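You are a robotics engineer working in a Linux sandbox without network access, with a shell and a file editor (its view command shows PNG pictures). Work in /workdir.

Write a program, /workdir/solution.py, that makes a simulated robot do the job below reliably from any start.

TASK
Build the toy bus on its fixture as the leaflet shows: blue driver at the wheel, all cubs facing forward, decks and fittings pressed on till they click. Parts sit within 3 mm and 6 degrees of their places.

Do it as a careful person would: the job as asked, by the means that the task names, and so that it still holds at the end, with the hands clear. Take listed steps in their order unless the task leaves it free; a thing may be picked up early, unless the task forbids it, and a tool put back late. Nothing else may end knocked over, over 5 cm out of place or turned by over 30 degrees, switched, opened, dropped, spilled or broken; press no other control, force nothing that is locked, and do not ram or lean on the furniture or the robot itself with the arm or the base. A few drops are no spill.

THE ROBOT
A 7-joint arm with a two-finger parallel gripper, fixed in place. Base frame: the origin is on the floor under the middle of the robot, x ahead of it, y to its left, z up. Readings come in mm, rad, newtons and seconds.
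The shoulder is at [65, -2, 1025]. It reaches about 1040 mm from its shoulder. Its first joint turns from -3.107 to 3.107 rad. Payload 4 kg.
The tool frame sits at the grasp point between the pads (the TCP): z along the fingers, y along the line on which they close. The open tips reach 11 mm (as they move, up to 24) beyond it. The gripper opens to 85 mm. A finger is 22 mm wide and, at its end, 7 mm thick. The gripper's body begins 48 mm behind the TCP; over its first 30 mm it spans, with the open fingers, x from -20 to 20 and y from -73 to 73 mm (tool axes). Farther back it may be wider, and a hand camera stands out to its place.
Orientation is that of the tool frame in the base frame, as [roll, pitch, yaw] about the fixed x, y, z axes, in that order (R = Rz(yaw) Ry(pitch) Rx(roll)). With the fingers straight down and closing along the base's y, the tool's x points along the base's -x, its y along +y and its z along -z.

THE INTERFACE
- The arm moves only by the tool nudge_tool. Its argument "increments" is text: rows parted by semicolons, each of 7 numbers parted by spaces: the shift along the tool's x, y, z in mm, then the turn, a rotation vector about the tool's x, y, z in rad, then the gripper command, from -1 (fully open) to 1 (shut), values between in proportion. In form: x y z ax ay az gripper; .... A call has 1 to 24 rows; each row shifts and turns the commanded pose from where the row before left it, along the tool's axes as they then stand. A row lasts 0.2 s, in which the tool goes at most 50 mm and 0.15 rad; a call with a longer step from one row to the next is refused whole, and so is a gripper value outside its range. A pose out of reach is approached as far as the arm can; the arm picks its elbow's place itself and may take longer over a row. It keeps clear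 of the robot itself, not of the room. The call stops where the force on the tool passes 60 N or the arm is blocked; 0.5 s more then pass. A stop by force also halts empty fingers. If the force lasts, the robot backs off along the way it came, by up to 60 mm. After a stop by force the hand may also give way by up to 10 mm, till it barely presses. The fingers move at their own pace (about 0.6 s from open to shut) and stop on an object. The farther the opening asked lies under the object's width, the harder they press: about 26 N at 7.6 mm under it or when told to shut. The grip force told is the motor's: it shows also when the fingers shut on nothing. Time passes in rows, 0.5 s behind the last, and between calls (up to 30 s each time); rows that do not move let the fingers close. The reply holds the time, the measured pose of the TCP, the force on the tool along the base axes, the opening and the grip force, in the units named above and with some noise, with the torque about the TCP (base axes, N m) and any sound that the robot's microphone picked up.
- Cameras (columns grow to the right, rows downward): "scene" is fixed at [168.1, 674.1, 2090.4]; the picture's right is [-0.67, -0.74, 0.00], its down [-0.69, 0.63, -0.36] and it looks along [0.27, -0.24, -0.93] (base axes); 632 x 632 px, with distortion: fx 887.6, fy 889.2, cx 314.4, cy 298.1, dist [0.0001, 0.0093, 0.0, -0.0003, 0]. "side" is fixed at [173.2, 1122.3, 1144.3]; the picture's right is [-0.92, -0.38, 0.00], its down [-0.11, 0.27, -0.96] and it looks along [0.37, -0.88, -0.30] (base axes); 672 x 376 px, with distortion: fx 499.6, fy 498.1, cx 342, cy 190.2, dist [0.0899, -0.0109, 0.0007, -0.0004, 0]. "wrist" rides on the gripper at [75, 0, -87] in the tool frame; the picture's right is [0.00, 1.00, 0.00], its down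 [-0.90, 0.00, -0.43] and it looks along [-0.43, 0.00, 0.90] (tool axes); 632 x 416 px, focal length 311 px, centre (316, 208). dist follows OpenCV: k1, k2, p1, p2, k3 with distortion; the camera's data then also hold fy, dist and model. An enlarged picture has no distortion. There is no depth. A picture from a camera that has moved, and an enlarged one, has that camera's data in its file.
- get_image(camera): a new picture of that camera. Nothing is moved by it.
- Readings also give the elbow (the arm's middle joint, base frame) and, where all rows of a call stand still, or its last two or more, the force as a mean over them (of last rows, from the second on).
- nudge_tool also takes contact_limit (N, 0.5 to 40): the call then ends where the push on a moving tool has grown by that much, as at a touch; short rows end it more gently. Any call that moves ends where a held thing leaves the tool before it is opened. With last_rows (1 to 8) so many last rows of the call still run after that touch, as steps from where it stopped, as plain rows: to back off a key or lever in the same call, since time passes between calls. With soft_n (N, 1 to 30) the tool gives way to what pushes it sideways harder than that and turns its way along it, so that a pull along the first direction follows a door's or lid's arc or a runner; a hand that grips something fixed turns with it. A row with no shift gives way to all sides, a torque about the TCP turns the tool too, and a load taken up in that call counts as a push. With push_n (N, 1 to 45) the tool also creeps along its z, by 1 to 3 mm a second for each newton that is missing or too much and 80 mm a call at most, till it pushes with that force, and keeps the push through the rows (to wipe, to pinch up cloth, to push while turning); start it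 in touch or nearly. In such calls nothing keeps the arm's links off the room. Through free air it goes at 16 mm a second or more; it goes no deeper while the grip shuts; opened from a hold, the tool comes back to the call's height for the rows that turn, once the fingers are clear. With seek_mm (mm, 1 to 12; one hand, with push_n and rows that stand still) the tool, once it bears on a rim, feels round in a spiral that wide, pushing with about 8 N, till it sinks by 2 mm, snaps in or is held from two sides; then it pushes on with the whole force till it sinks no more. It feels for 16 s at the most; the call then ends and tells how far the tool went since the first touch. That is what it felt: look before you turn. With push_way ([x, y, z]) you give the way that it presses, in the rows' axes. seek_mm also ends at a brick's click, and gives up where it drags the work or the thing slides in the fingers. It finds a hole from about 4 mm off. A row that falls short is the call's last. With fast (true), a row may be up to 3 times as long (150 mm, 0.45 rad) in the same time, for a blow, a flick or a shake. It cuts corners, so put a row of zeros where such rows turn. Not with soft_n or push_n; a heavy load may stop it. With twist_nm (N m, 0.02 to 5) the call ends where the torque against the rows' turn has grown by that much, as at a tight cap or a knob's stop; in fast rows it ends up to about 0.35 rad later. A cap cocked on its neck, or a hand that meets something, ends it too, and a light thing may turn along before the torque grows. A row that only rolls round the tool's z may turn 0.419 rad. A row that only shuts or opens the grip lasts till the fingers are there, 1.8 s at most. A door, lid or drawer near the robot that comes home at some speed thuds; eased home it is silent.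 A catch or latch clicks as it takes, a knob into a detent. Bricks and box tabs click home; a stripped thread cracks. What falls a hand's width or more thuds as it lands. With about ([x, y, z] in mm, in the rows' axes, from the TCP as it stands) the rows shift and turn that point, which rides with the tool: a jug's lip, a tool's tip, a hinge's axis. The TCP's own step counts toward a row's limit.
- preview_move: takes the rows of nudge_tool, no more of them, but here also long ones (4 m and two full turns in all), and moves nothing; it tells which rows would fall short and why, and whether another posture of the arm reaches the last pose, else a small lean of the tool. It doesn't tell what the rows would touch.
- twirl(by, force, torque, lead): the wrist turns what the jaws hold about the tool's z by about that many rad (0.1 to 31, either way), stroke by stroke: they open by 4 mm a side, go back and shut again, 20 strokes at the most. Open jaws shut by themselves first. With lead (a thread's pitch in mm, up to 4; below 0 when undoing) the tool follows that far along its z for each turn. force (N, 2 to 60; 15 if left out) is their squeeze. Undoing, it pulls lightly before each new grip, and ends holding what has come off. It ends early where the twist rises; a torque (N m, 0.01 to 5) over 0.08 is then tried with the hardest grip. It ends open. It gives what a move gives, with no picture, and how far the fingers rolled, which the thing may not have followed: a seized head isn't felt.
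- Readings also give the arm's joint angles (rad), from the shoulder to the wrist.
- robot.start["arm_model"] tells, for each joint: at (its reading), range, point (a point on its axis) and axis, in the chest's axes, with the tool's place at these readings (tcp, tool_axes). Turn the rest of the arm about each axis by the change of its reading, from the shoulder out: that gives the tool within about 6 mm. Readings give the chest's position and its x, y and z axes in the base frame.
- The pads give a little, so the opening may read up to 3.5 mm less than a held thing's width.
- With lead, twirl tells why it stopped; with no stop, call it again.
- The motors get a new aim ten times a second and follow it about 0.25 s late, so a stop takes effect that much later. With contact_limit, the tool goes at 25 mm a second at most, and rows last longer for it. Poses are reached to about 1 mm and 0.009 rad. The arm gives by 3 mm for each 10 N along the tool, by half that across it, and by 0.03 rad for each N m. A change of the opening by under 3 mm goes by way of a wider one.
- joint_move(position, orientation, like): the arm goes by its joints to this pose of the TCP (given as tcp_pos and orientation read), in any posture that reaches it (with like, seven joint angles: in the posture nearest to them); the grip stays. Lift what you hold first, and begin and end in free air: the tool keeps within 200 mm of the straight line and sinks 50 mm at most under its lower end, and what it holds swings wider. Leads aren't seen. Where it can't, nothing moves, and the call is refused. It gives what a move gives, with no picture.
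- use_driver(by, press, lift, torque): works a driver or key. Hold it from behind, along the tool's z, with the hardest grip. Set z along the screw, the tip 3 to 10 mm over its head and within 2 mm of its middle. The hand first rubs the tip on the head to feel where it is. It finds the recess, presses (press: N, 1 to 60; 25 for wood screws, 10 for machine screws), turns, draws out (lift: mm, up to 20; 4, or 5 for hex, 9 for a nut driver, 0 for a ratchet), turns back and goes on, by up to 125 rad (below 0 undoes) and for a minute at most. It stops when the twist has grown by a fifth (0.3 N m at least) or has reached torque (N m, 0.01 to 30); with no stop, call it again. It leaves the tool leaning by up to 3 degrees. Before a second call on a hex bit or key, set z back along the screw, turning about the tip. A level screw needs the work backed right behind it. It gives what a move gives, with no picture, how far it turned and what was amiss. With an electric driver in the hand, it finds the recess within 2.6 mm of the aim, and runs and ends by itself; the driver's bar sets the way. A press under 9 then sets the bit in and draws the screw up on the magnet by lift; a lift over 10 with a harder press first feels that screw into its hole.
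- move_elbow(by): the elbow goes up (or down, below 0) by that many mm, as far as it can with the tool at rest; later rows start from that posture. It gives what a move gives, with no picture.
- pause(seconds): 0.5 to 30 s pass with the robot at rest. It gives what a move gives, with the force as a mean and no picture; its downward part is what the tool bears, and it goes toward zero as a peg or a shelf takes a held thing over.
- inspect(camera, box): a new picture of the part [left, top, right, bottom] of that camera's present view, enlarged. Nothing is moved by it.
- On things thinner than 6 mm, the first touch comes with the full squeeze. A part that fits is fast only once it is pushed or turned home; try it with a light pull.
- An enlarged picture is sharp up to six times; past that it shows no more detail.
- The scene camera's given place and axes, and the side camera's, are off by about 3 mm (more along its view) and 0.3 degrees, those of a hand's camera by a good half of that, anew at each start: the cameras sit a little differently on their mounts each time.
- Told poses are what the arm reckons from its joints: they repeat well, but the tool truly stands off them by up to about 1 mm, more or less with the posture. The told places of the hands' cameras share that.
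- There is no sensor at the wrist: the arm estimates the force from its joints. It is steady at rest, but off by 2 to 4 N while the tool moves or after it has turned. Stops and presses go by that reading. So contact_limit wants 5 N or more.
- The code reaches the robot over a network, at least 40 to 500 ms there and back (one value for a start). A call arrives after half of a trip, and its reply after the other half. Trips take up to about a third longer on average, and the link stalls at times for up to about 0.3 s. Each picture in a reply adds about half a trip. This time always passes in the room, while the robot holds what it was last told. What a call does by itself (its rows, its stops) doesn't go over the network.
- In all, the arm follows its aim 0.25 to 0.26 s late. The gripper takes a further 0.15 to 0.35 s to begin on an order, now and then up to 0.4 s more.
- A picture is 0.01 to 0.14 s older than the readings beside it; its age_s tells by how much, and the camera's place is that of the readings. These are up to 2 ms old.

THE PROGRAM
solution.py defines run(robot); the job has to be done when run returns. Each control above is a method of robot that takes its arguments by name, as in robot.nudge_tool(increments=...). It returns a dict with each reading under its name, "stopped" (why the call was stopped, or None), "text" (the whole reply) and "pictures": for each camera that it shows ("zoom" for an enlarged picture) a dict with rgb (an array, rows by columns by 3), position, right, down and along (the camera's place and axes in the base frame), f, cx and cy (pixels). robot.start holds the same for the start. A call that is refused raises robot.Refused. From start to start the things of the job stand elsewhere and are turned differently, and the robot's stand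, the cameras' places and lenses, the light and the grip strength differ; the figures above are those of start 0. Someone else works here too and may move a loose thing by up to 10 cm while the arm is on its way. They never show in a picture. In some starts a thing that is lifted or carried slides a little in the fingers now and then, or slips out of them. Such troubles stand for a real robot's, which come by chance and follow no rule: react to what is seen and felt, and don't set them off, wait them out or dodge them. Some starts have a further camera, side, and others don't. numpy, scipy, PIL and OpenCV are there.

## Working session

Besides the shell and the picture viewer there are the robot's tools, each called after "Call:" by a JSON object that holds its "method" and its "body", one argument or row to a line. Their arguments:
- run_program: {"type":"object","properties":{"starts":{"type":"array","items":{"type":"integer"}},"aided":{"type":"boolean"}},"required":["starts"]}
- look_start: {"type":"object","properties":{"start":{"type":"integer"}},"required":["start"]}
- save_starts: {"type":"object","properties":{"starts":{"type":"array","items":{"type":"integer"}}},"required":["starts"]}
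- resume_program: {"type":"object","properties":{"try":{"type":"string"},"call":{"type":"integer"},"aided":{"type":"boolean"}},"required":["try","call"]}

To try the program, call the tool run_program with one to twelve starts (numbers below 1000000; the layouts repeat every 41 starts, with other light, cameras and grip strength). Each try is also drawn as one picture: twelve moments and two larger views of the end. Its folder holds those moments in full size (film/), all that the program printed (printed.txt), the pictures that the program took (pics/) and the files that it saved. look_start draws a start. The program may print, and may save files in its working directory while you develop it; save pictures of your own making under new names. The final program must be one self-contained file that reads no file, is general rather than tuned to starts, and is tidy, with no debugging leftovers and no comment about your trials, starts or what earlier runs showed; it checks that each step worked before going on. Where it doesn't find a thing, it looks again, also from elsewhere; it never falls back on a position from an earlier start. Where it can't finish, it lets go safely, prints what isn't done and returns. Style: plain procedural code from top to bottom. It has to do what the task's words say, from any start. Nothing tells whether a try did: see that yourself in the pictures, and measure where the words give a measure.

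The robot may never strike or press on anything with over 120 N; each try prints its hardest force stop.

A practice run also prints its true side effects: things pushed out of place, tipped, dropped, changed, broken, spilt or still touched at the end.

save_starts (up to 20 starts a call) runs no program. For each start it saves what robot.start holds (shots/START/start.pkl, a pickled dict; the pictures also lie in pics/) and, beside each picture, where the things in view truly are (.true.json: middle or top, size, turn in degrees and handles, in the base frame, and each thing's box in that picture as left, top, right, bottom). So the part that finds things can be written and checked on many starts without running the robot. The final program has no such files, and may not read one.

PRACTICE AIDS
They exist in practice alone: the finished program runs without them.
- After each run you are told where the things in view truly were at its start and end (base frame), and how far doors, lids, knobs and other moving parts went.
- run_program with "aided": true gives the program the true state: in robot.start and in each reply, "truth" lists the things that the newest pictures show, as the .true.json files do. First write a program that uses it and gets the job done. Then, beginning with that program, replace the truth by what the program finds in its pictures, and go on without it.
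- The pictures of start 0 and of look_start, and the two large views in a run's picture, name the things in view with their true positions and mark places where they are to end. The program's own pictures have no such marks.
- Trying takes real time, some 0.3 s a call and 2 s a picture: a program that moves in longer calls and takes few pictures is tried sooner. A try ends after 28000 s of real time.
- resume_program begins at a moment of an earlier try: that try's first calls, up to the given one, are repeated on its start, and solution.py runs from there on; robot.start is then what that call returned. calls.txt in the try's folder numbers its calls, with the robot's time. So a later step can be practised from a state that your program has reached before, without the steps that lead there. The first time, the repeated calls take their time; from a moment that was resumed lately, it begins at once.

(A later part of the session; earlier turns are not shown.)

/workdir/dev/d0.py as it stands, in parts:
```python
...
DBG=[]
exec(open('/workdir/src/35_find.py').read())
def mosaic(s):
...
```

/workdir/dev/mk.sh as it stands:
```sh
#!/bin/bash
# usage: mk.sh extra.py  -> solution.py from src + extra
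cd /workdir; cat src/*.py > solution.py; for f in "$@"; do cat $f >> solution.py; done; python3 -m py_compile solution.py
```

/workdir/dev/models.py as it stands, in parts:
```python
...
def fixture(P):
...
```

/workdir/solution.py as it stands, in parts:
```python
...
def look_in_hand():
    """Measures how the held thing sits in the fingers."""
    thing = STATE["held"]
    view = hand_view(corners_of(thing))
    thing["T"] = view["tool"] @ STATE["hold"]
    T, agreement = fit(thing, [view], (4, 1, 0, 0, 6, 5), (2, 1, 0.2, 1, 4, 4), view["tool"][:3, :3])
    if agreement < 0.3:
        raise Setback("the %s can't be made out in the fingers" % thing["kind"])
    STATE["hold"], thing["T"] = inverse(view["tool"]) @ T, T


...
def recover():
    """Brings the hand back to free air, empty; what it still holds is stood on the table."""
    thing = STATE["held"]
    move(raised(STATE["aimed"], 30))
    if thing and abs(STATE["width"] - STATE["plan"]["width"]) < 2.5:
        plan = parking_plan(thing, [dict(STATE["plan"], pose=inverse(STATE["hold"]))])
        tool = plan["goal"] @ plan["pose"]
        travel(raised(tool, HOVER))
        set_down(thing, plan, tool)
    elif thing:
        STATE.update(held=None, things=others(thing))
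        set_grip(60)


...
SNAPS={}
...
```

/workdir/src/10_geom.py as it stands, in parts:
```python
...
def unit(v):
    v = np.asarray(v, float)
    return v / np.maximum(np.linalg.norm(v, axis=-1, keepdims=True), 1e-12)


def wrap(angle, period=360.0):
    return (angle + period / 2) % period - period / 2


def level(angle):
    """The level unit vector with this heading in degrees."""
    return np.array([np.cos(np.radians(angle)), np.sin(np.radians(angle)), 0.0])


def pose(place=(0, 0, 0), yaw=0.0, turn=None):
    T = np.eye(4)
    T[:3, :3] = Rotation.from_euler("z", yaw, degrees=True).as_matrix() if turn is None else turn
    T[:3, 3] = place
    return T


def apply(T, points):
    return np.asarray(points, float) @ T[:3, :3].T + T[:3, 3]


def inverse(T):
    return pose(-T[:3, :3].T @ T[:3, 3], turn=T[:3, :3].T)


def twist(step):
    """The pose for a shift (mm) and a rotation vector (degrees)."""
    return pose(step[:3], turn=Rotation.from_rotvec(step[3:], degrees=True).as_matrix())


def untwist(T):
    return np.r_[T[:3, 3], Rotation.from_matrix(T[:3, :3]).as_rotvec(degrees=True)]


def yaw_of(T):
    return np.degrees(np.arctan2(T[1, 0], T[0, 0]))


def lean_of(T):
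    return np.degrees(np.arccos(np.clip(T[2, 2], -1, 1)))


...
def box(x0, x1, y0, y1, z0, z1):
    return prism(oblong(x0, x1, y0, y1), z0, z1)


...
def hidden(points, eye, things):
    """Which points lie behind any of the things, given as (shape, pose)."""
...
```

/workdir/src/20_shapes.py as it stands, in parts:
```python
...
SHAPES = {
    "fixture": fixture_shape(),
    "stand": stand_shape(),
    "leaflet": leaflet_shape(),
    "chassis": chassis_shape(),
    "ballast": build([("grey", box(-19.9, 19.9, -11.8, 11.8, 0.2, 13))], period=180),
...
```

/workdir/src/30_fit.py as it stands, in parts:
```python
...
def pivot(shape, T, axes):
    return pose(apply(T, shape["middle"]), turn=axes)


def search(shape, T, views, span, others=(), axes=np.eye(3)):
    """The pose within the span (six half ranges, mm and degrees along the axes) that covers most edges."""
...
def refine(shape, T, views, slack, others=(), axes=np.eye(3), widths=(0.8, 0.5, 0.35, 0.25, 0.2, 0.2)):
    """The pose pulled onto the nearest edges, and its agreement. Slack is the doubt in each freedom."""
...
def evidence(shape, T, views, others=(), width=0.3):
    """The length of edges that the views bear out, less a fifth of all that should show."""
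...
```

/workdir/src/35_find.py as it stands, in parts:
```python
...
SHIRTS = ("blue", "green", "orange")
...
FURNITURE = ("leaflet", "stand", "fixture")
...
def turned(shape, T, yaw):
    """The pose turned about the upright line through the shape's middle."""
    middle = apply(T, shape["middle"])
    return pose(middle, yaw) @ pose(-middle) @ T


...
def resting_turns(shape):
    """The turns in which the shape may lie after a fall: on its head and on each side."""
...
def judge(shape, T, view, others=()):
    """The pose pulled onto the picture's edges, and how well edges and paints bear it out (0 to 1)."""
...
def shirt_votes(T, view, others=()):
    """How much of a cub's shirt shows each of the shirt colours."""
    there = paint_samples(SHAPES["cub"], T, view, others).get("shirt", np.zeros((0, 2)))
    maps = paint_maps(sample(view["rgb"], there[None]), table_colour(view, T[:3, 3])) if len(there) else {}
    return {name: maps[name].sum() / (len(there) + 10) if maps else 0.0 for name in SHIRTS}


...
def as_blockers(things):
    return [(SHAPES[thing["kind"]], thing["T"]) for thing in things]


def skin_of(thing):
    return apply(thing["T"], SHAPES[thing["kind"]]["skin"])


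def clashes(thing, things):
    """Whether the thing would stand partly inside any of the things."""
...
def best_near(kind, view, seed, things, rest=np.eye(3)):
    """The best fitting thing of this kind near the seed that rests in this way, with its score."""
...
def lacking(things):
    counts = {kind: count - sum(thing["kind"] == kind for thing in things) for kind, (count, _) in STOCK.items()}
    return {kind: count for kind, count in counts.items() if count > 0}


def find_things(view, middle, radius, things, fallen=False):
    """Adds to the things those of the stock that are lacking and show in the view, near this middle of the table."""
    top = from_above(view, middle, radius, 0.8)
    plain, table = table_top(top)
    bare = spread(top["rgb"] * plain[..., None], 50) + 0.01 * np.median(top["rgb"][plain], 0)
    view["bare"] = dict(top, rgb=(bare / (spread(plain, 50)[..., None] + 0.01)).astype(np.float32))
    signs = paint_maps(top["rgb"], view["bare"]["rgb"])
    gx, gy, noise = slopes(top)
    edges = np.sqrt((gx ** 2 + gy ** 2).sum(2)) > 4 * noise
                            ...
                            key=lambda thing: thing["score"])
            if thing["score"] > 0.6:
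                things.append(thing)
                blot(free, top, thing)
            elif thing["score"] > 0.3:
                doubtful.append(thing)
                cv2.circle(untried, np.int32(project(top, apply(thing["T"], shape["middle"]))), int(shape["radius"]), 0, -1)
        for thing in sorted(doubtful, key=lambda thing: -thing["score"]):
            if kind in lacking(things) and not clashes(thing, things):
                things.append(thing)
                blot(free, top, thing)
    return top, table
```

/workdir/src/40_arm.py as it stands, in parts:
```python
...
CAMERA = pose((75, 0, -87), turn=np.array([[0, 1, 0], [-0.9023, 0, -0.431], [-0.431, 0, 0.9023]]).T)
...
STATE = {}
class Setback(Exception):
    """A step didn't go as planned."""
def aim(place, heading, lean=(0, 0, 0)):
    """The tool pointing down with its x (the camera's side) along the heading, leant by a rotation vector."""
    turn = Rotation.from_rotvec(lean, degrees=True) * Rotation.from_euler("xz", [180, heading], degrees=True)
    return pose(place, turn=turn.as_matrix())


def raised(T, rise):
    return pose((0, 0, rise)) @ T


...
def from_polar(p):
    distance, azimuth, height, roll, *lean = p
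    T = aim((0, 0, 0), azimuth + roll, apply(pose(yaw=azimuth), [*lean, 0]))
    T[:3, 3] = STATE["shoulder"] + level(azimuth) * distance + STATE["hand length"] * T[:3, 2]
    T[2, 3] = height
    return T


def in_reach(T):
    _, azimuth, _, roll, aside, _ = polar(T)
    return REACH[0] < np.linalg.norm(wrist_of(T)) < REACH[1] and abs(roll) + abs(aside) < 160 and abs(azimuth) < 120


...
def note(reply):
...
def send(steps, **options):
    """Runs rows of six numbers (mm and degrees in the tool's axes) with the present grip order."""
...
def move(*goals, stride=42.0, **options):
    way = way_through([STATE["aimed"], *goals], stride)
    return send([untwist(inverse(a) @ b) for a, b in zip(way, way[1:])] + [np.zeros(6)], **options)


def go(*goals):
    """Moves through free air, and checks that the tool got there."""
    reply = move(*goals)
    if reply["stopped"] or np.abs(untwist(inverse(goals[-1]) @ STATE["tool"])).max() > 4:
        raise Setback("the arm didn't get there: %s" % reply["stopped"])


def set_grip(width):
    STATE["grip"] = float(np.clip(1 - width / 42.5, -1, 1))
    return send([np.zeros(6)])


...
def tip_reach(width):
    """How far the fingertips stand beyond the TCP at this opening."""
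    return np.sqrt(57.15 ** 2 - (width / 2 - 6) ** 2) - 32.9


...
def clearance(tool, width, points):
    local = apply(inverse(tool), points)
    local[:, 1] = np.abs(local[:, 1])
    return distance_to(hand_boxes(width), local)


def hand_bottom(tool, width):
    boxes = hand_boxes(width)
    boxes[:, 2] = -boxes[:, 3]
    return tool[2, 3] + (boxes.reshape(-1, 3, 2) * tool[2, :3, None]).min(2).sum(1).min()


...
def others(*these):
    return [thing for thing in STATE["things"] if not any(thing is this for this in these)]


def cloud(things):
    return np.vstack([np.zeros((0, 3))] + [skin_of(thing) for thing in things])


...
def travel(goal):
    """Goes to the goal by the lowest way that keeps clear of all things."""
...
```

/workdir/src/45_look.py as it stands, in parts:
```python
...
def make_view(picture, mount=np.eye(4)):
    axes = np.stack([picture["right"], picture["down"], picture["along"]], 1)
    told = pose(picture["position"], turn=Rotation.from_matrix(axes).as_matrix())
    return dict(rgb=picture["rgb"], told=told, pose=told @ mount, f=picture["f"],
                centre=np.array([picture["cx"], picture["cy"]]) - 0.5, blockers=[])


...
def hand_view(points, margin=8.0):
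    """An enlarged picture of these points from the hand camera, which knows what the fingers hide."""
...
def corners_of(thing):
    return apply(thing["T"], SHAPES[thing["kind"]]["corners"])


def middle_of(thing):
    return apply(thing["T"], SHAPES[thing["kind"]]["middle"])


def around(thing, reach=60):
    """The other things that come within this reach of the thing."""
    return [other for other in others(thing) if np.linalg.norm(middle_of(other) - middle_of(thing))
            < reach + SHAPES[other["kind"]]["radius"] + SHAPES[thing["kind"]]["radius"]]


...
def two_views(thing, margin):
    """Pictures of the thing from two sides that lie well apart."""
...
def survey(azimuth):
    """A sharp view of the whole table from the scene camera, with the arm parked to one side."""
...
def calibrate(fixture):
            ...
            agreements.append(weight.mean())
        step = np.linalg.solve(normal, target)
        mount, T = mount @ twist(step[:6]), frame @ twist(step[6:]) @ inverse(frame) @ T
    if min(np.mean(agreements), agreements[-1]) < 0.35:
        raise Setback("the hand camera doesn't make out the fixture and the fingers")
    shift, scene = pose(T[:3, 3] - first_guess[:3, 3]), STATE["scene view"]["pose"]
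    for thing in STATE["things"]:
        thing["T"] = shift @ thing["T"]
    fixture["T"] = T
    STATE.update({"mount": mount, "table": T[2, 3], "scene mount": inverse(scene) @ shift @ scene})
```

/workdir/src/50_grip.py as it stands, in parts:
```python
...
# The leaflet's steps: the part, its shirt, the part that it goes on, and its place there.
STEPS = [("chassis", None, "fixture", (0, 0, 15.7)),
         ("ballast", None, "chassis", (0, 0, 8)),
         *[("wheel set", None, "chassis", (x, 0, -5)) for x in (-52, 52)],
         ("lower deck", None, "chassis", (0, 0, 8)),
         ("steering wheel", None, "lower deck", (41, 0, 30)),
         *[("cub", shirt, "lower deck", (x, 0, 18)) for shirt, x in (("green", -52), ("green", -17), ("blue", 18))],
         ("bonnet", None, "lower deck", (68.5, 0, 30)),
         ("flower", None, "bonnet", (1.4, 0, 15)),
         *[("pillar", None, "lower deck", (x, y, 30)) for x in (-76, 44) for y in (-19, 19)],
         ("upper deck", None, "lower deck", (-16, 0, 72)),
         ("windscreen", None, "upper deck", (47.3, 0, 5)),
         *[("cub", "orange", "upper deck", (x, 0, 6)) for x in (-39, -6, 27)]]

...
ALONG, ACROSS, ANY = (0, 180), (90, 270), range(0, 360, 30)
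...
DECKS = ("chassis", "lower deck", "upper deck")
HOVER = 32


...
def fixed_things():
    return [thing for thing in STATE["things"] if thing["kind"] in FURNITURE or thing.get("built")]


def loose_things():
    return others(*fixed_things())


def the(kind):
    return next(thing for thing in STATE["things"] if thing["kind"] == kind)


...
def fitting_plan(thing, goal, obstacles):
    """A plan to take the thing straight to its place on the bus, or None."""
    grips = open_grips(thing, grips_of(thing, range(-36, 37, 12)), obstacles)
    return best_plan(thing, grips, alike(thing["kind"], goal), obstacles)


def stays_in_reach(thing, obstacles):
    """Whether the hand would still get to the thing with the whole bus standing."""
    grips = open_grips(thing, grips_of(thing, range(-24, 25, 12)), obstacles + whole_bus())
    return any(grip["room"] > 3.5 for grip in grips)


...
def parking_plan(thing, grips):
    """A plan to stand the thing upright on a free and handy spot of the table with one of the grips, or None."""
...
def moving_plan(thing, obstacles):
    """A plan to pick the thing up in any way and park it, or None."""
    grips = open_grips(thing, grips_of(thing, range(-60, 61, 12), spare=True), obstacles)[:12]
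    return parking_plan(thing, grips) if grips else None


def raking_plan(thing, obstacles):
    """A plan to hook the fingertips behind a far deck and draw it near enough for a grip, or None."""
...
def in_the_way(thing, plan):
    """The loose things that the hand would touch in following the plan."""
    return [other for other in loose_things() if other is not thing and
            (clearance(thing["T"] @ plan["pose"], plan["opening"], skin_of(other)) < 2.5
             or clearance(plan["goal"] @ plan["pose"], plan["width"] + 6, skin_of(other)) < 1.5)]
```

View /workdir/dev/m1.png

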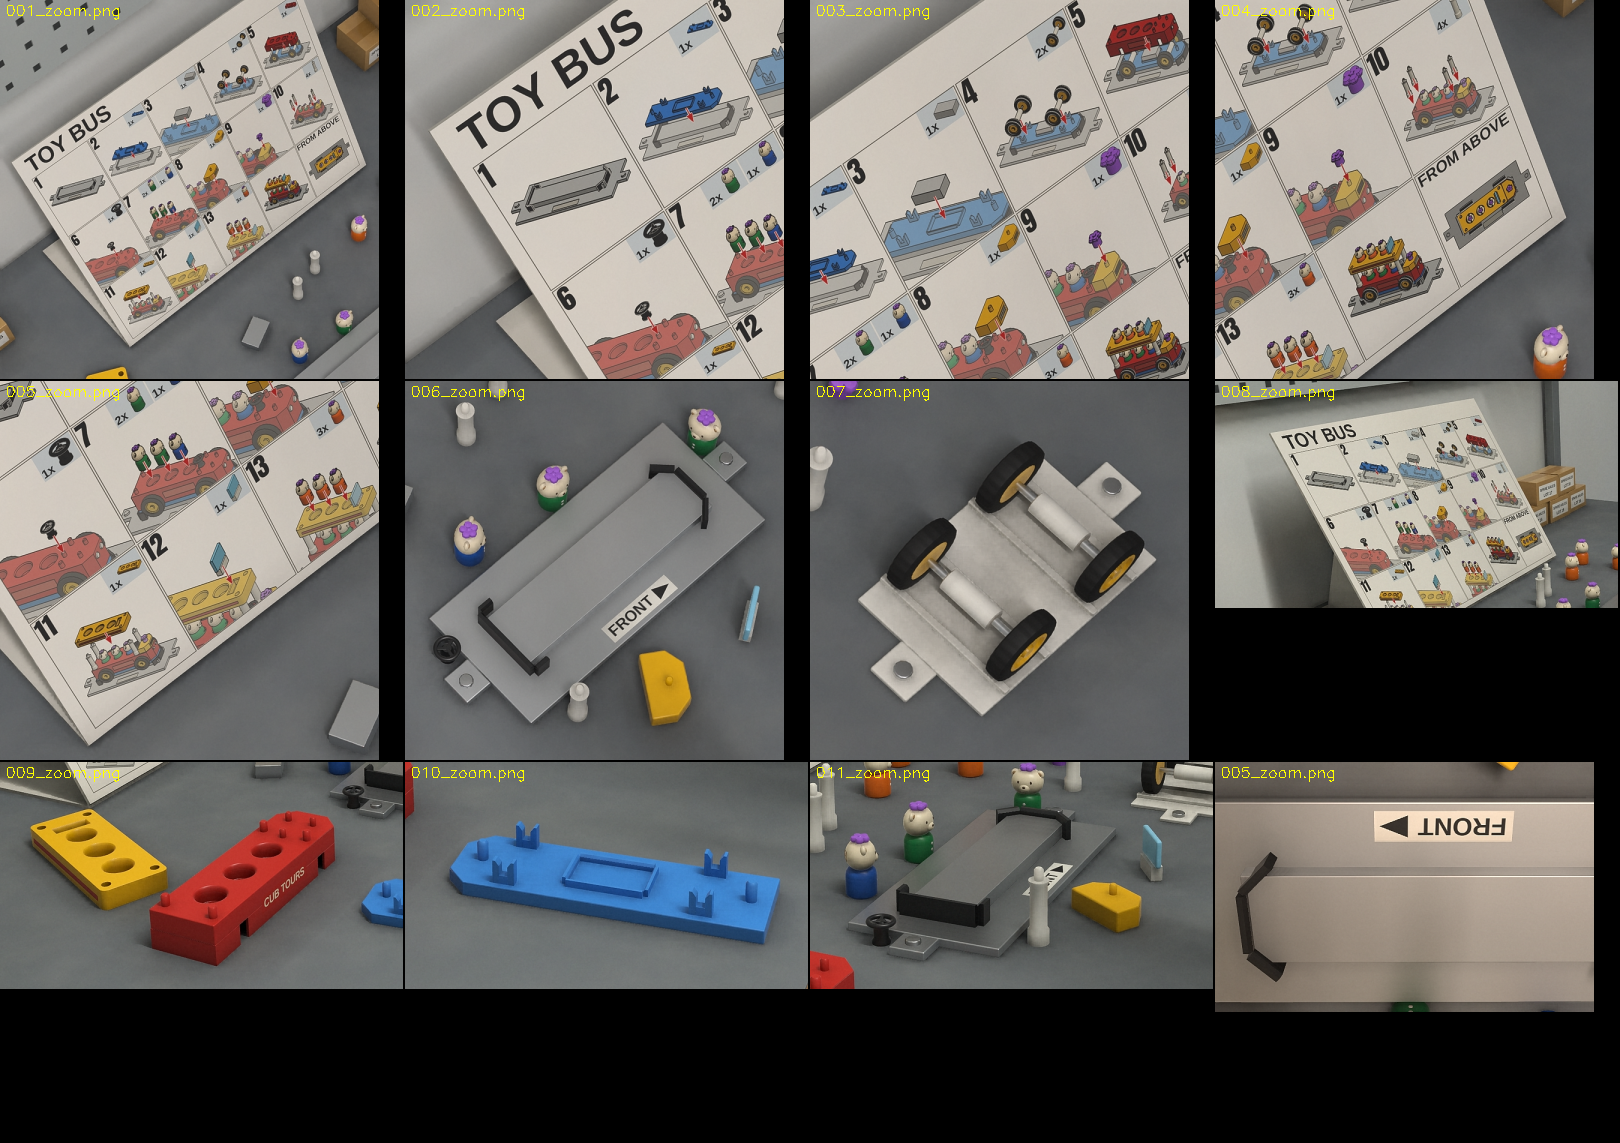

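```bash
cd /workdir; cp -r src /tmp/src_v1; python3 - <<'E'
import re
def sub(f,a,b):
    s=open(f).read(); assert s.count(a)==1,(f,a,s.count(a)); open(f,'w').write(s.replace(a,b))
sub('src/50_grip.py','(0, 0, 15.7)),\n','(0, 0, 16)),\n')
sub('src/50_grip.py','(1.4, 0, 15))','(1.4, 0, 15.2))')
sub('src/50_grip.py','(47.3, 0, 5))','(47.3, 0, 7.8))')
sub('src/50_grip.py','"upper deck", (x, 0, 6))','"upper deck", (x, 0, 4))')
sub('src/50_grip.py','HOVER = 32\n','CLICKING = ("lower deck", "steering wheel", "bonnet", "flower", "pillar", "upper deck")\nHOVER = 32\n')
sub('src/35_find.py','def find_things(view, middle, radius, things, fallen=False):','def find_things(view, middle, radius, things, fallen=False, mistaken=()):')
sub('src/35_find.py','if kind in lacking(things) and not clashes(thing, things):','if kind in lacking(things) and not clashes(thing, things + [one for one in mistaken if one["kind"] == kind]):')
sub('src/45_look.py','    fixture["T"] = T\n','    fixture.update(T=T, measured=True)\n')
E
cat > src/60_handle.py <<'E'
# ---------------------------------------------------------------- handling the parts

def fit(thing, views, span, slack, axes=np.eye(3)):
    """The thing's pose as the views show it, within the span of where it is thought to be, and the agreement."""
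    shape, near = SHAPES[thing["kind"]], as_blockers(around(thing))
    span = np.multiply(span, [1, 1, 1, 1, 1, shape["period"] > 0])
    return refine(shape, search(shape, thing["T"], views, span, near, axes), views, slack, near, axes)


def likeliest(thing, guesses, views, slack):
    """The one of the guessed poses that the views bear out best once it is refined, and its agreement."""
    shape, near = SHAPES[thing["kind"]], as_blockers(around(thing))
    return max((refine(shape, T, views, slack, near) for T in guesses),
               key=lambda pair: evidence(shape, pair[0], views, near))


def fit_any_way_round(thing, views, span, slack):
    shape, (T, _) = SHAPES[thing["kind"]], fit(thing, views, span, slack)
    yaws = range(0, shape["period"], 15 if thing["kind"] in ("cub", "flower", "steering wheel") else 180) or [0]
    return likeliest(thing, [turned(shape, T, yaw) for yaw in yaws], views, slack)


def forget(thing, why):
    STATE.update(things=others(thing), stale=True)
    raise Setback("the %s %s" % (thing["kind"], why))


def look_over(thing):
    """Measures a loose thing and its neighbours with the hand camera."""
    kind, views, slack = thing["kind"], two_views(thing, 28), (3, 3, 0.3, 0, 0, 8)
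    T, agreement = fit_any_way_round(thing, views, (6, 6, 0, 0, 0, 10), slack)
    if agreement < 0.45:
        seed = np.r_[middle_of(thing)[:2], STATE["table"]]
        found = [best_near(kind, views[0], seed, others(thing), rest) for rest in [np.eye(3)] + resting_turns(SHAPES[kind])]
        T, agreement = likeliest(thing, [T] + [guess["T"] for guess in found if guess["score"]], views, slack)
    if agreement < 0.4:
        STATE["mistaken"].append(thing)
        forget(thing, "isn't where it was")
    thing.update(T=T, measured=True)
    if kind == "cub":
        votes = [shirt_votes(T, view, as_blockers(around(thing))) for view in views]
        thing["shirt"] = {name: sum(vote[name] for vote in votes) for name in SHIRTS}
    for other in around(thing, 20):
        if other["kind"] not in FURNITURE and not other.get("built"):
            T, agreement = fit(other, views, (4, 4, 0, 0, 0, 0), (2, 2, 0, 0, 0, 2))
            if agreement > 0.5:
                other["T"] = T


def settle(goal):
    """Goes to the goal and corrects what the arm misses it by."""
    for _ in range(3):
        go(goal)
        if np.abs(untwist(inverse(goal) @ STATE["tool"]) / [1, 1, 2, 1, 1, 0.6]).max() < 0.4:
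            break


def lower(goal):
    """Goes down to the goal gently; tells by how much a touch kept the tool short of it."""
    reply = move(goal, stride=2.5, contact_limit=7)
    return STATE["tool"][2, 3] - goal[2, 3] if reply["stopped"] else 0.0


def press(goal, force):
    """Goes down to the goal, ever slower, and on till it pushes with that force; the hand then eases off."""
    rises = [25, 20, 16, 13, 10.5, 8, 6, 4, *np.arange(2.5, -0.6 * force - 3, -force / 8)]
    height = STATE["aimed"][2, 3] - goal[2, 3]
    if not move(*[raised(goal, rise) for rise in rises if rise < height - 0.5], contact_limit=force)["stopped"]:
        move(goal)


def reach_for(thing, plan):
    """Brings the open fingers down beside the thing, after a last look from just above it."""
    set_grip(plan["opening"])
    tool = thing["T"] @ plan["pose"]
    above = max(corners_of(thing)[:, 2].max() + 8 - hand_bottom(tool, plan["opening"]), 15)
    travel(raised(tool, above))
    T, agreement = fit(thing, [hand_view(corners_of(thing))], (4, 4, 0, 0, 0, 0), (2, 2, 0, 0, 0, 0.5))
    if agreement < 0.35:
        forget(thing, "has been moved")
    thing["T"], tool = T, T @ plan["pose"]
    go(raised(tool, above))
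    if lower(tool) > 1.5:
        forget(thing, "stopped the fingers on their way down")


def seeming_hold(guess, span):
    """How the held thing seems to sit in the fingers; between flat pads it can only slide and swivel."""
    thing = STATE["held"]
    view = hand_view(corners_of(thing))
    thing["T"] = view["tool"] @ guess
    T, agreement = fit(thing, [view], span, (3, 0.3, 3, 0, 6, 0), view["tool"][:3, :3])
    thing["T"] = STATE["tool"] @ STATE["hold"]
    if agreement < 0.3:
        raise Setback("the %s can't be made out in the fingers" % thing["kind"])
    return inverse(view["tool"]) @ T


def pick(thing, plan):
    reach_for(thing, plan)
    set_grip(plan["width"] - 14)
    if abs(STATE["width"] - plan["width"]) > 3.5:
        set_grip(plan["opening"])
        forget(thing, "isn't between the fingers as it should be")
    missed = untwist(inverse(STATE["tool"]) @ thing["T"] @ plan["pose"]) * [1, 0, 1, 0, 1, 0]
    STATE.update(held=thing, hold=twist(missed) @ inverse(plan["pose"]), plan=plan)
    STATE["seeming"] = seeming_hold(STATE["hold"], np.zeros(6))
    go(raised(STATE["aimed"], 20))


def look_in_hand():
    """Compares the held thing with how it looked before, and allows for what it has slid."""
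    now, corners = seeming_hold(STATE["seeming"], (5, 0, 7, 0, 10, 0)), SHAPES[STATE["held"]["kind"]]["corners"]
    sights = [unit(apply(T, corners) - CAMERA[:3, 3]) for T in (now, STATE["seeming"])]
    if np.linalg.norm(sights[0] - sights[1], axis=1).mean() > 0.003:
        STATE.update(hold=now @ inverse(STATE["seeming"]) @ STATE["hold"], seeming=now)


def let_go(width):
    STATE["held"] = None
    set_grip(width)
    move(raised(STATE["aimed"], 25))


def bring_over(goal):
    """Carries the held thing to just over its goal; gives the tool pose that puts it there."""
    travel(raised(goal @ inverse(STATE["hold"]), HOVER))
    look_in_hand()
    tool = goal @ inverse(STATE["hold"])
    settle(raised(tool, HOVER))
    return tool


def set_down(thing, plan, tool):
    """Lowers the held thing onto the table and lets it go."""
    press(tool, 6)
    thing.update(T=plan["goal"], measured=False)
    let_go(plan["opening"])


def rake(thing, plan):
    """Draws a far deck nearer with the fingertips."""
    reach_for(thing, plan)
    move(plan["goal"] @ plan["pose"], stride=5, contact_limit=12)
    drawn = (STATE["tool"] @ inverse(thing["T"] @ plan["pose"]) @ thing["T"])[:2, 3] - thing["T"][:2, 3]
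    thing.update(T=pose([*drawn, 0]) @ thing["T"] @ pose((0, -plan["gap"], 0)), measured=False)
    let_go(plan["opening"])


def shift_one(things):
    """Takes the next measure to park the first of the things that can be gripped; tells whether there is one."""
    for thing in things:
        plan = moving_plan(thing, others(thing))
        if plan and thing.get("measured"):
            pick(thing, plan)
            set_down(thing, plan, bring_over(plan["goal"]))
        elif plan:
            look_over(thing)
        if plan:
            return True
    return False


def make_way(thing, goal):
    """Takes one measure toward a grip on the thing: moves what is in the way, or the thing itself."""
    direct, moving = fitting_plan(thing, goal, fixed_things()), moving_plan(thing, fixed_things())
    if not shift_one(in_the_way(thing, direct) + [thing] + in_the_way(thing, moving)):
        plan = raking_plan(thing, others(thing))
        if not plan:
            forget(thing, "offers no grip")
        rake(thing, plan)


# ---------------------------------------------------------------- putting the parts on the bus

def feel_for_seat():
    """Feels round on a rim till the held thing sinks in."""
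    down = -STATE["tool"][2, :3]
    send([np.zeros(6)] * 2, push_n=8, seek_mm=4, push_way=[float(v) for v in down])
    move(raised(STATE["aimed"], 4))


def insert(thing, goal):
    """Sets the held thing into its place and presses it home."""
    clicks = STATE["clicks"]
    for attempt in range(3):
        tool = bring_over(goal)
        press(tool, 9)
        if attempt and STATE["clicks"] == clicks and thing["T"][2, 3] > goal[2, 3] + 2:
            feel_for_seat()
            press(raised(STATE["aimed"], tool[2, 3] - STATE["aimed"][2, 3]), 9)
        if STATE["clicks"] > clicks or thing["T"][2, 3] < goal[2, 3] + 2:
            thing["fast"] = STATE["clicks"] > clicks
            return
    STATE["unchecked"] = True
    raise Setback("the %s doesn't go into its place" % thing["kind"])


def press_with_fingertips(thing):
    """Presses on the middle of a part that sits in its place, till it clicks."""
    clicks, opening = STATE["clicks"], 30 if thing["kind"] in DECKS else 0
    set_grip(opening)
    points, own = cloud(others(thing)), skin_of(thing)
    tools = [aim([*thing["T"][:2, 3], 0], yaw_of(thing["T"]) + heading) for heading in (ALONG if opening else ANY)]
    top = own[np.linalg.norm(own[:, :2] - thing["T"][:2, 3], axis=1) < 20, 2].max()
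    tools = [raised(tool, top + tip_reach(opening)) for tool in tools]
    tool = max(tools, key=lambda tool: in_reach(tool) * clearance(tool, opening, points))
    travel(raised(tool, 12))
    press(tool, 25)
    thing["fast"] = STATE["clicks"] > clicks
    let_go(50)


def misfit(thing, T):
    """How far a built thing at T is from its place; 1 is as much as is let pass."""
    off = untwist(inverse(thing["place"]) @ T)
    off[5] = wrap(off[5], SHAPES[thing["kind"]]["period"] or 1)
    return np.max(np.abs(off) / [2, 2, 2.3, 4, 4, 3.5])


def check_fit(thing):
    """Takes a close look at a built thing; one that doesn't sit right counts as loose again."""
    T, agreement = fit_any_way_round(thing, two_views(thing, 14), (3, 3, 3, 0, 0, 5), (2, 2, 2, 2, 2, 5))
    if agreement > 0.4 and misfit(thing, T) < 1:
        thing["T"] = pose([*T[:2, 3], thing["place"][2, 3]], yaw_of(T))
    elif not thing["fast"]:
        if agreement < 0.4:
            forget(thing, "isn't in its place")
        thing.update(T=T, built=None)
        raise Setback("the %s doesn't sit right" % thing["kind"])


def check_bus():
    """Looks over the topmost deck and all that stands on it."""
    for deck in [thing for kind in DECKS for thing in fixed_things() if thing["kind"] == kind][-1:]:
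        check_fit(deck)
        views = two_views(deck, 40)
        for thing in fixed_things():
            if thing.get("built") and thing["built"][2] == deck["kind"] and not thing["fast"]:
                T, agreement = fit(thing, views, (2, 2, 2, 0, 0, 8), (2, 2, 2, 2, 2, 5))
                if agreement < 0.45 or misfit(thing, T) > 1:
                    check_fit(thing)
    STATE["unchecked"] = False


def fit_on(thing, plan, step):
    pick(thing, plan)
    insert(thing, plan["goal"])
    let_go(plan["width"] + 6)
    thing.update(built=step, T=plan["goal"], place=plan["goal"])
    check_fit(thing)
    if thing["kind"] in CLICKING and not thing["fast"]:
        press_with_fingertips(thing)


E
cat > src/70_job.py <<'E'
# ---------------------------------------------------------------- the job

def begin(robot):
    model = robot.start["arm_model"]
    points = np.array(model["point"])
    STATE.clear()
    STATE.update({"robot": robot, "grip": -1.0, "held": None, "clicks": 0, "things": [], "mistaken": [],
                  "stale": True, "unchecked": False, "table": 740.0, "mount": np.eye(4), "scene mount": np.eye(4),
                  "wrist view": make_view(robot.start["pictures"]["wrist"]),
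                  "scene view": make_view(robot.start["pictures"]["scene"]),
                  "shoulder": points[1] + robot.start["chest position"],
                  "hand length": np.linalg.norm(model["tcp"] - points[5])})
    note(robot.start)
    STATE["aimed"] = STATE["tool"]


def find_in(view, middle, radius, fallen):
    found = find_things(view, middle, radius, STATE["things"], fallen, STATE["mistaken"])
    for thing in STATE["things"]:
        if thing["kind"] == "cub" and "shirt" not in thing:
            thing["shirt"] = shirt_votes(thing["T"], view)
    return found


def still_there(thing, view):
    shape, near = SHAPES[thing["kind"]], as_blockers(around(thing))
    covered = hidden(skin_of(thing)[::10], view["pose"][:3, 3], near).mean() > 0.5
    return covered or judge(shape, thing["T"], view, near)[1] > 0.3


def take_stock():
    """Finds what is lacking: with the scene camera and the arm on either side, then with the hand camera."""
    again = bool(STATE["things"])
    for azimuth in (-55, 100):
        view = survey(azimuth)
        if azimuth < 0:
            STATE["things"] = fixed_things() + [thing for thing in loose_things() if still_there(thing, view)]
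        found = find_in(view, np.array([600, 200, STATE["table"]]), 650, again)
        if azimuth < 0:
            STATE["table view"], STATE["table mask"] = found
        if not lacking(STATE["things"]):
            break
    for azimuth, distance in itertools.product(range(60, -31, -30), (400, 580)):
        if lacking(STATE["things"]):
            travel(from_polar([distance, azimuth, STATE["table"] + 215, 0, 0, -12]))
            middle = np.r_[(STATE["shoulder"] + level(azimuth) * (distance + 60))[:2], STATE["table"]]
            find_in(hand_view(middle + box(-130, 130, -130, 130, 0, 1)), middle, 190, again)
    STATE["stale"] = False


def next_part(kind, shirt):
    """The loose part that suits the step best: likeliest in colour, then nearest to the fixture."""
    def lead(thing):
        return thing["shirt"][shirt] - max(thing["shirt"][name] for name in SHIRTS if name != shirt) if shirt else 0

    parts = [thing for thing in loose_things() if thing["kind"] == kind and (lead(thing) >= 0 or not thing.get("measured"))]
    return min(parts, default=None, key=lambda thing: (-np.clip(round(lead(thing) * 20), -1, 1), from_fixture(thing)))


def from_fixture(thing):
    return np.linalg.norm(thing["T"][:2, 3] - the("fixture")["T"][:2, 3])


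def hemmed_in():
    """The small parts that stand too near the fixture to be gripped once the bus is tall."""
    return [thing for thing in loose_things()
            if thing["kind"] not in DECKS and from_fixture(thing) < 150 and not stays_in_reach(thing, [])]


def open_steps():
    return [step for step in STEPS if not any(thing.get("built") is step for thing in STATE["things"])]


def advance(step):
    """Takes the next measure toward a step of the leaflet."""
    kind, shirt, support, place = step
    if not any(thing["kind"] == "fixture" for thing in STATE["things"]) or not next_part(kind, shirt):
        STATE["stale"] = True
        raise Setback("the %s or the fixture isn't to be found" % kind)
    thing, goal = next_part(kind, shirt), the(support)["T"] @ pose(place)
    if not the("fixture").get("measured"):
        calibrate(the("fixture"))
    elif kind == "pillar" and shift_one(hemmed_in()):
        return
    elif not thing.get("measured"):
        look_over(thing)
    elif plan := fitting_plan(thing, goal, others(thing)):
        fit_on(thing, plan, step)
        STATE["unchecked"] = not open_steps() or open_steps()[0][0] in DECKS
    else:
        make_way(thing, goal)


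def recover():
    """Brings the hand back to free air, empty; what it still holds is stood on the table."""
    thing = STATE["held"]
    move(raised(STATE["aimed"], 30))
    if thing and abs(STATE["width"] - STATE["plan"]["width"]) < 2.5:
        plan = parking_plan(thing, [dict(STATE["plan"], pose=inverse(STATE["hold"]))])
        tool = plan["goal"] @ plan["pose"]
        travel(raised(tool, HOVER))
        set_down(thing, plan, tool)
    elif thing:
        STATE.update(held=None, things=others(thing), stale=True, unchecked=True)
        set_grip(60)


def run(robot):
    begin(robot)
    setbacks = 0
    for _ in range(150):
        try:
            if STATE["held"]:
                recover()
            elif STATE["stale"]:
                take_stock()
            elif STATE["unchecked"]:
                check_bus()
            elif open_steps():
                advance(open_steps()[0])
            else:
                break
        except Setback as setback:
            print("Setback:", setback)
            setbacks += 1
            move(raised(STATE["aimed"], 30))
            if setbacks > 12:
                break
    travel(from_polar([400, 0, STATE["shoulder"][2], 0, 0, 0]))
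    print("Not done: " + ", ".join(step[0] for step in open_steps()) if open_steps() else "The bus is built.")
E
python3 - <<'E'
def sub(f,a,b):
    s=open(f).read(); assert s.count(a)==1,(f,a,s.count(a)); open(f,'w').write(s.replace(a,b))
sub('/workdir/src/50_grip.py','return [other for other in loose_things() if other is not thing and','return [other for other in loose_things() if plan and other is not thing and')
sub('/workdir/src/70_job.py','''    thing = STATE["held"]
    move(raised(STATE["aimed"], 30))
    if thing and abs''','''    thing = STATE["held"]
    if abs''')
sub('/workdir/src/70_job.py','    elif thing:\n        STATE.update(held=None','    else:\n        STATE.update(held=None')
E
cat > dev/dbg.py <<'E'


# ======== development hooks
import pickle, time, traceback, copy, sys
np.set_printoptions(precision=2,suppress=True,linewidth=200)
PICS=[0]; MAXPICS=260; LOG=[]; CALLS=[0]; LAST=[None]; SNAPS={}
def slim(v): return {k:x for k,x in v.items() if k not in ('rgb','slopes','bare')}
class Spy:
    def __init__(s,r): s.r=r; s.start=r.start; s.Refused=r.Refused; LAST[0]=r.start
    def __getattr__(s,n):
        f=getattr(s.r,n)
        def g(**k):
            CALLS[0]+=1; PICS[0]+=n in('inspect','get_image')
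            assert PICS[0]<MAXPICS,'too many pictures'
            r=f(**k); LAST[0]=r if 'time_s' in r else LAST[0]
            if n=='nudge_tool':
                extra=[l for l in r['text'].split('\n') if l.split(':')[0] not in ('time_s','tcp_pos','orientation','force','torque','gripper_width','gripper_force','joint angles','elbow','chest position','chest axes','mean force') and not l.startswith('joints allow')]
                if extra: print('    [%d]'%CALLS[0],' | '.join(extra)[:200],'tcp',np.array(r['tcp_pos']),'w',r['gripper_width'])
            return r
        return g
_enlarged=enlarged
def enlarged(*a,**k):
    v=_enlarged(*a,**k); v['call']=CALLS[0]; return v
def logfit(who,thing,views,T,a,axes=np.eye(3),**k):
    fr=pivot(SHAPES[thing['kind']],thing['T'],axes)
    print('  fit[%d] %s %s a=%.2f d='%(CALLS[0],who,thing['kind'],a),untwist(inverse(fr)@T@inverse(thing['T'])@fr))
    LOG.append(dict(who=who,kind=thing['kind'],T0=thing['T'],T=T,a=a,views=[slim(v) for v in views],near=[(t['kind'],t['T']) for t in around(thing)],axes=axes,**k))
_fit=fit
def fit(thing,views,span,slack,axes=np.eye(3)):
    T,a=_fit(thing,views,span,slack,axes); who=sys._getframe(1).f_code.co_name
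    if who!='fit_any_way_round': logfit(who,thing,views,T,a,axes,span=span,slack=slack)
    return T,a
_likeliest=likeliest
def likeliest(thing,guesses,views,slack):
    T,a=_likeliest(thing,guesses,views,slack); who=sys._getframe(1).f_code.co_name
    logfit(sys._getframe(2).f_code.co_name if who=='fit_any_way_round' else 'REST',thing,views,T,a,slack=slack)
    return T,a
def save():
    pickle.dump(dict(log=LOG,state={k:v for k,v in STATE.items() if k not in ('robot','wrist view','scene view','table view')},top=slim(STATE.get('table view',{})),snaps=SNAPS),open('dbg.pkl','wb'))
def snap():
    SNAPS[CALLS[0]]=copy.deepcopy({k:(slim(v) if k.endswith('view') else v) for k,v in STATE.items() if k not in ('robot','table mask')})
_advance=advance; SEEN=[None]
def advance(step):
    if SEEN[0] is not step:
        SEEN[0]=step
        print('STEP',STEPS.index(step),step,'call',CALLS[0],'t=%.0f'%LAST[0]['time_s'],'cpu %.0f'%time.process_time())
    snap()
    return _advance(step)
_take_stock=take_stock
def take_stock():
    snap(); before=list(STATE['things']); _take_stock()
    print('STOCK call',CALLS[0],'lacking',lacking(STATE['things']),'gone',[t['kind'] for t in before if not any(t is u for u in STATE['things'])],'new',['%s %s %.2f%s'%(t['kind'],t['T'][:3,3].round().astype(int).tolist(),t['score'],' LEAN %.0f'%lean_of(t['T']) if lean_of(t['T'])>5 else '') for t in STATE['things'] if not any(t is u for u in before) and (before or t['score']<0.5)])
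_calibrate=calibrate
def calibrate(f):
    _calibrate(f); print('mount',untwist(STATE['mount']),'table %.2f'%STATE['table'],'fixture',f['T'][:3,3],'%.2f'%yaw_of(f['T']))
_pick=pick
def pick(thing,plan):
    print('  pick',thing['kind'],thing['T'][:3,3],'yaw %.1f lean %.0f'%(yaw_of(thing['T']),lean_of(thing['T'])),'tilt %.0f'%(180-lean_of(plan['pose'])),'w',plan['width'],plan['opening'],'room %.1f'%plan['room'],'to',plan['goal'][:3,3],{k:round(float(v),2) for k,v in thing.get('shirt',{}).items()} or '')
    _pick(thing,plan); print('  held w=%.1f f=%.1f'%(STATE['width'],LAST[0]['gripper_force']))
_look_in_hand=look_in_hand
def look_in_hand():
    h=STATE['hold']; _look_in_hand()
    if h is not STATE['hold']: print('  SLID',untwist(STATE['hold']@inverse(h)))
_press=press
def press(goal,force):
    _press(goal,force); print('  pressed %d: off'%force,STATE['tool'][:3,3]-goal[:3,3],'F',np.array(LAST[0]['force']))
_rake=rake
def rake(thing,plan):
    print('  RAKE',thing['kind'],thing['T'][:3,3],plan['goal'][:3,3]); _rake(thing,plan)
_run=run
def run(robot):
    try: _run(Spy(robot))
    except Exception: traceback.print_exc(file=sys.stdout)
    print('END call',CALLS[0],'pics',PICS[0],'t=%.0f'%LAST[0]['time_s'])
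    save()
E
cat > dev/e4.py <<'E'


_fit_on=fit_on
def fit_on(thing,plan,step):
    _fit_on(thing,plan,step)
    if thing['kind']=='windscreen' or (thing['kind']=='wheel set' and step[3][0]>0):
        print('  TEST PRESS'); press_with_fingertips(thing); check_fit(thing)
E
dev/mk.sh dev/e4.py dev/dbg.py
```

```text
(no output)
```

Call:
{"method": "run_program", "body": {
  "starts": [0,4]
}}

```text
start 0: the program ran to its end; ended at 756 s after 433 calls; force stops 0; side effects: bus wheels on the floor; picture: runs/012_start0/film.png
truly, at the start (base frame, mm): bus chassis middle [405.0, 492.0, 750.0], turned 6.0 degrees; ballast weight middle [682.0, 319.0, 746.0], turned -64.0 degrees; wheel set middle [465.0, 36.0, 763.0], turned -90.0 degrees; wheel set middle [465.0, -26.0, 763.0], turned -90.0 degrees; windscreen middle [452.0, 191.0, 755.0], turned 34.0 degrees; blue driver cub middle [620.0, 297.0, 761.0], turned -51.0 degrees; green passenger cub middle [612.0, 226.0, 761.0], turned -91.0 degrees; green passenger cub middle [573.0, 118.0, 761.0], turned -173.0 degrees; orange passenger cub middle [701.0, 116.0, 761.0], turned -74.0 degrees; orange passenger cub middle [721.0, 42.0, 761.0], turned 133.0 degrees; orange passenger cub middle [654.0, 42.0, 761.0], turned 61.0 degrees; lower deck middle [570.0, 526.0, 759.0], turned -91.0 degrees; steering wheel middle [574.0, 360.0, 748.0], turned -70.0 degrees; deck pillar middle [484.0, 322.0, 765.0], turned 44.0 degrees; deck pillar middle [689.0, 238.0, 765.0], turned -13.0 degrees; deck pillar middle [702.0, 196.0, 765.0], turned 116.0 degrees
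truly, at the end (base frame, mm): bus chassis middle [551.0, 240.0, 766.0], turned -90.0 degrees; ballast weight middle [551.0, 241.0, 770.0], turned -90.0 degrees; wheel set middle [551.0, 292.0, 771.0], turned -90.0 degrees; wheel set middle [-214.0, 288.0, 38.0], turned -53.0 degrees; windscreen middle [452.0, 191.0, 755.0], turned 34.0 degrees; blue driver cub middle [620.0, 297.0, 761.0], turned -51.0 degrees; green passenger cub middle [612.0, 226.0, 761.0], turned -91.0 degrees; green passenger cub middle [573.0, 118.0, 761.0], turned -173.0 degrees; orange passenger cub middle [701.0, 116.0, 761.0], turned -74.0 degrees; orange passenger cub middle [721.0, 42.0, 761.0], turned 133.0 degrees; orange passenger cub middle [654.0, 42.0, 761.0], turned 61.0 degrees; lower deck middle [570.0, 526.0, 759.0], turned -91.0 degrees; steering wheel middle [574.0, 360.0, 748.0], turned -70.0 degrees; deck pillar middle [484.0, 322.0, 765.0], turned 44.0 degrees; deck pillar middle [689.0, 238.0, 765.0], turned -13.0 degrees; deck pillar middle [702.0, 196.0, 765.0], turned 116.0 degrees
e, as far along as the tool got tcp [551.8 187.9 777. ] w 76.2
  pressed 9: off [ 0.13 -0.62 -0.17] F [-0.6 -0.7  0.7]
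  fit[121] check_fit wheel set a=0.72 d= [ 0.44 -0.08 -0.08  1.37 -0.11  0.07]
  TEST PRESS
    [124] stopped in row 12: the force on the tool changed by as much as was asked; the commanded pose now lies on the row's line, as far along as the tool got tcp [552.2 189.1 800.7] w 0.0
  pressed 25: off [ 0.08  0.06 -1.52] F [-2.  -2.2  3.2]
  fit[131] check_fit wheel set a=0.13 d= [-1.81 -1.24 -2.92  0.09 -0.32  0.3 ]
Setback: the wheel set isn't in its place
STOCK call 171 lacking {'wheel set': 1} gone [] new []
Setback: the wheel set or the fixture isn't to be found
STOCK call 211 lacking {'wheel set': 1} gone [] new []
Setback: the wheel set or the fixture isn't to be found
STOCK call 251 lacking {'wheel set': 1} gone [] new []
Setback: the wheel set or the fixture isn't to be found
    [278] heard: thud, thud, thud tcp [386.8 556.9 956.8] w 50.0
STOCK call 291 lacking {'wheel set': 1} gone [] new []
Setback: the wheel set or the fixture isn't to be found
STOCK call 331 lacking {'wheel set': 1} gone [] new []
Setback: the wheel set or the fixture isn't to be found
STOCK call 371 lacking {'wheel set': 1} gone [] new []
Setback: the wheel set or the fixture isn't to be found
STOCK call 411 lacking {'wheel set': 1} gone [] new []
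Setback: the wheel set or the fixture isn't to be found
Traceback (most recent call last):
  File "solution.py", line 1742, in run
    try: _run(Spy(robot))
         ~~~~^^^^^^^^^^^^
  File "solution.py", line 1649, in run
    take_stock()
    ~~~~~~~~~~^^
  File "solution.py", line 1721, in take_stock
    snap(); before=list(STATE['things']); _take_stock()
                                          ~~~~~~~~~~~^^
  File "solution.py", line 1569, in take_stock
    view = survey(azimuth)
  File "solution.py", line 1047, in survey
    return stitch([enlarged("scene", [*corner, *(corner + (size + 4) / 3)]) for corner in corners], whole)
                   ~~~~~~~~^^^^^^^^^^^^^^^^^^^^^^^^^^^^^^^^^^^^^^^^^^^^^^^^
  File "solution.py", line 1693, in enlarged
    v=_enlarged(*a,**k); v['call']=CALLS[0]; return v
  File "solution.py", line 967, in enlarged
    reply = STATE["robot"].inspect(camera=camera, box=[int(round(v)) for v in left_top_right_bottom])
  File "solution.py", line 1684, in g
    assert PICS[0]<MAXPICS,'too many pictures'
           ^^^^^^^^^^^^^^^
AssertionError: too many pictures
END call 434 pics 260 t=754

start 4: the program ran to its end; ended at 1255 s after 629 calls; force stops 0; side effects: none; picture: runs/012_start4/film.png
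truly, at the start (base frame, mm): bus chassis middle [420.0, 609.0, 750.0], turned 72.0 degrees; ballast weight middle [513.0, 467.0, 746.0], turned -57.0 degrees; wheel set middle [515.0, 86.0, 763.0], turned -90.0 degrees; wheel set middle [515.0, 24.0, 763.0], turned -90.0 degrees; windscreen middle [669.0, 159.0, 755.0], turned 171.0 degrees; blue driver cub middle [745.0, 298.0, 761.0], turned 158.0 degrees; green passenger cub middle [691.0, 343.0, 761.0], turned 16.0 degrees; green passenger cub middle [747.0, 349.0, 761.0], turned -112.0 degrees; orange passenger cub middle [671.0, 240.0, 761.0], turned -98.0 degrees; orange passenger cub middle [677.0, 106.0, 761.0], turned 136.0 degrees; orange passenger cub middle [671.0, 49.0, 761.0], turned -163.0 degrees; lower deck middle [619.0, 532.0, 759.0], turned -73.0 degrees; steering wheel middle [458.0, 351.0, 748.0], turned 176.0 degrees; deck pillar middle [515.0, 302.0, 765.0], turned 178.0 degrees; deck pillar middle [460.0, -83.0, 765.0], turned -86.0 degrees; deck pillar middle [649.0, -37.0, 765.0], turned 172.0 degrees
truly, at the end (base frame, mm): bus chassis middle [601.0, 290.0, 766.0], turned -90.0 degrees; ballast weight middle [601.0, 290.0, 770.0], turned -90.0 degrees; wheel set middle [601.0, 342.0, 771.0], turned -90.0 degrees; wheel set middle [602.0, 239.0, 771.0], turned -90.0 degrees; windscreen middle [600.0, 259.0, 859.0], turned 90.0 degrees; blue driver cub middle [600.0, 272.0, 803.0], turned 0.0 degrees; green passenger cub middle [601.0, 342.0, 803.0], turned 0.0 degrees; green passenger cub middle [600.0, 307.0, 803.0], turned 0.0 degrees; orange passenger cub middle [600.0, 345.0, 861.0], turned -1.0 degrees; orange passenger cub middle [600.0, 312.0, 861.0], turned 0.0 degrees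; orange passenger cub middle [600.0, 279.0, 861.0], turned -1.0 degrees; lower deck middle [601.0, 290.0, 783.0], turned -90.0 degrees; steering wheel middle [601.0, 249.0, 802.0], turned 75.0 degrees; deck pillar middle [582.0, 366.0, 819.0], turned -177.0 degrees; deck pillar middle [620.0, 246.0, 819.0], turned -55.0 degrees; deck pillar middle [582.0, 246.0, 819.0], turned 170.0 degrees
tool changed by as much as was asked; the commanded pose now lies on the row's line, as far along as the tool got tcp [600.5 344.2 883.2] w 25.2
  pressed 9: off [ 0.38 -0.53  0.31] F [-0.8 -0.2  2.4]
  fit[564] check_fit cub a=0.63 d= [ 0.09  0.12  0.85  0.35 -0.04 -0.72]
STEP 18 ('cub', 'orange', 'upper deck', (-6, 0, 4)) call 564 t=1113 cpu 108
  fit[569] look_over cub a=0.63 d= [-0.43  0.54  0.88 -0.   -0.    0.19]
  fit[569] look_over cub a=0.52 d= [ 0.45 -0.52  0.   -0.   -0.    1.09]
  pick cub [676.18 105.18 741.02] yaw 46.3 lean 0 tilt 0 w 25.2 37.2 room 5.7 to [600.   311.94 840.44] {'blue': 0.0, 'green': 0.0, 'orange': 1.66}
  fit[572] reach_for cub a=0.72 d= [ 0.08 -0.13  0.    0.   -0.   -0.03]
  fit[576] seeming_hold cub a=0.60 d= [-0.29 -0.2   1.43  0.    0.29 -0.  ]
  held w=25.2 f=30.7
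  fit[580] seeming_hold cub a=0.62 d= [ 0.01 -0.09 -0.07  0.   -0.22 -0.  ]
    [584] stopped in row 17: the force on the tool changed by as much as was asked; the commanded pose now lies on the row's line, as far along as the tool got tcp [599.9 312.8 883. ] w 25.2
  pressed 9: off [-0.1   0.64  0.78] F [-0.2  0.   2.8]
  fit[591] check_fit cub a=0.61 d= [-0.03  0.1   0.93  0.18 -0.09 -0.27]
STEP 19 ('cub', 'orange', 'upper deck', (27, 0, 4)) call 591 t=1168 cpu 116
  fit[596] look_over cub a=0.62 d= [-0.34 -0.03  0.64 -0.   -0.    0.09]
  pick cub [670.81  47.98 740.78] yaw 107.7 lean 0 tilt 0 w 25.2 37.2 room 5.7 to [599.88 278.94 840.44] {'blue': 0.0, 'green': 0.0, 'orange': 1.68}
  fit[599] reach_for cub a=0.70 d= [ 0.1   0.47  0.   -0.   -0.   -0.03]
  fit[603] seeming_hold cub a=0.72 d= [-0.15 -0.01  1.39 -0.    0.76 -0.  ]
  held w=25.2 f=30.8
  fit[607] seeming_hold cub a=0.68 d= [-0.19 -0.01  0.4  -0.    0.09  0.  ]
    [611] stopped in row 17: the force on the tool changed by as much as was asked; the commanded pose now lies on the row's line, as far along as the tool got tcp [600.  278.7 882.9] w 25.2
  pressed 9: off [ 0.12 -0.34  0.64] F [-0.3 -0.2  2.7]
  fit[618] check_fit cub a=0.63 d= [ 0.13 -0.09  0.96  0.13 -0.06 -0.22]
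  fit[623] check_fit upper deck a=0.81 d= [ 0.35  0.02  0.48  0.26 -0.07  0.39]
  fit[628] check_bus cub a=0.53 d= [ 0.15  0.23  0.82  1.51 -0.19 -0.85]
  fit[628] check_bus cub a=0.51 d= [ 0.14 -0.1   1.94 -0.05 -0.68  1.33]
  fit[628] check_bus cub a=0.51 d= [-0.92 -0.21  1.33  0.16  1.85 -0.6 ]
  fit[628] check_bus windscreen a=0.71 d= [ 0.86 -0.2  -0.04 -1.62 -1.64  0.11]
The bus is built.
END call 629 pics 183 t=1255
```

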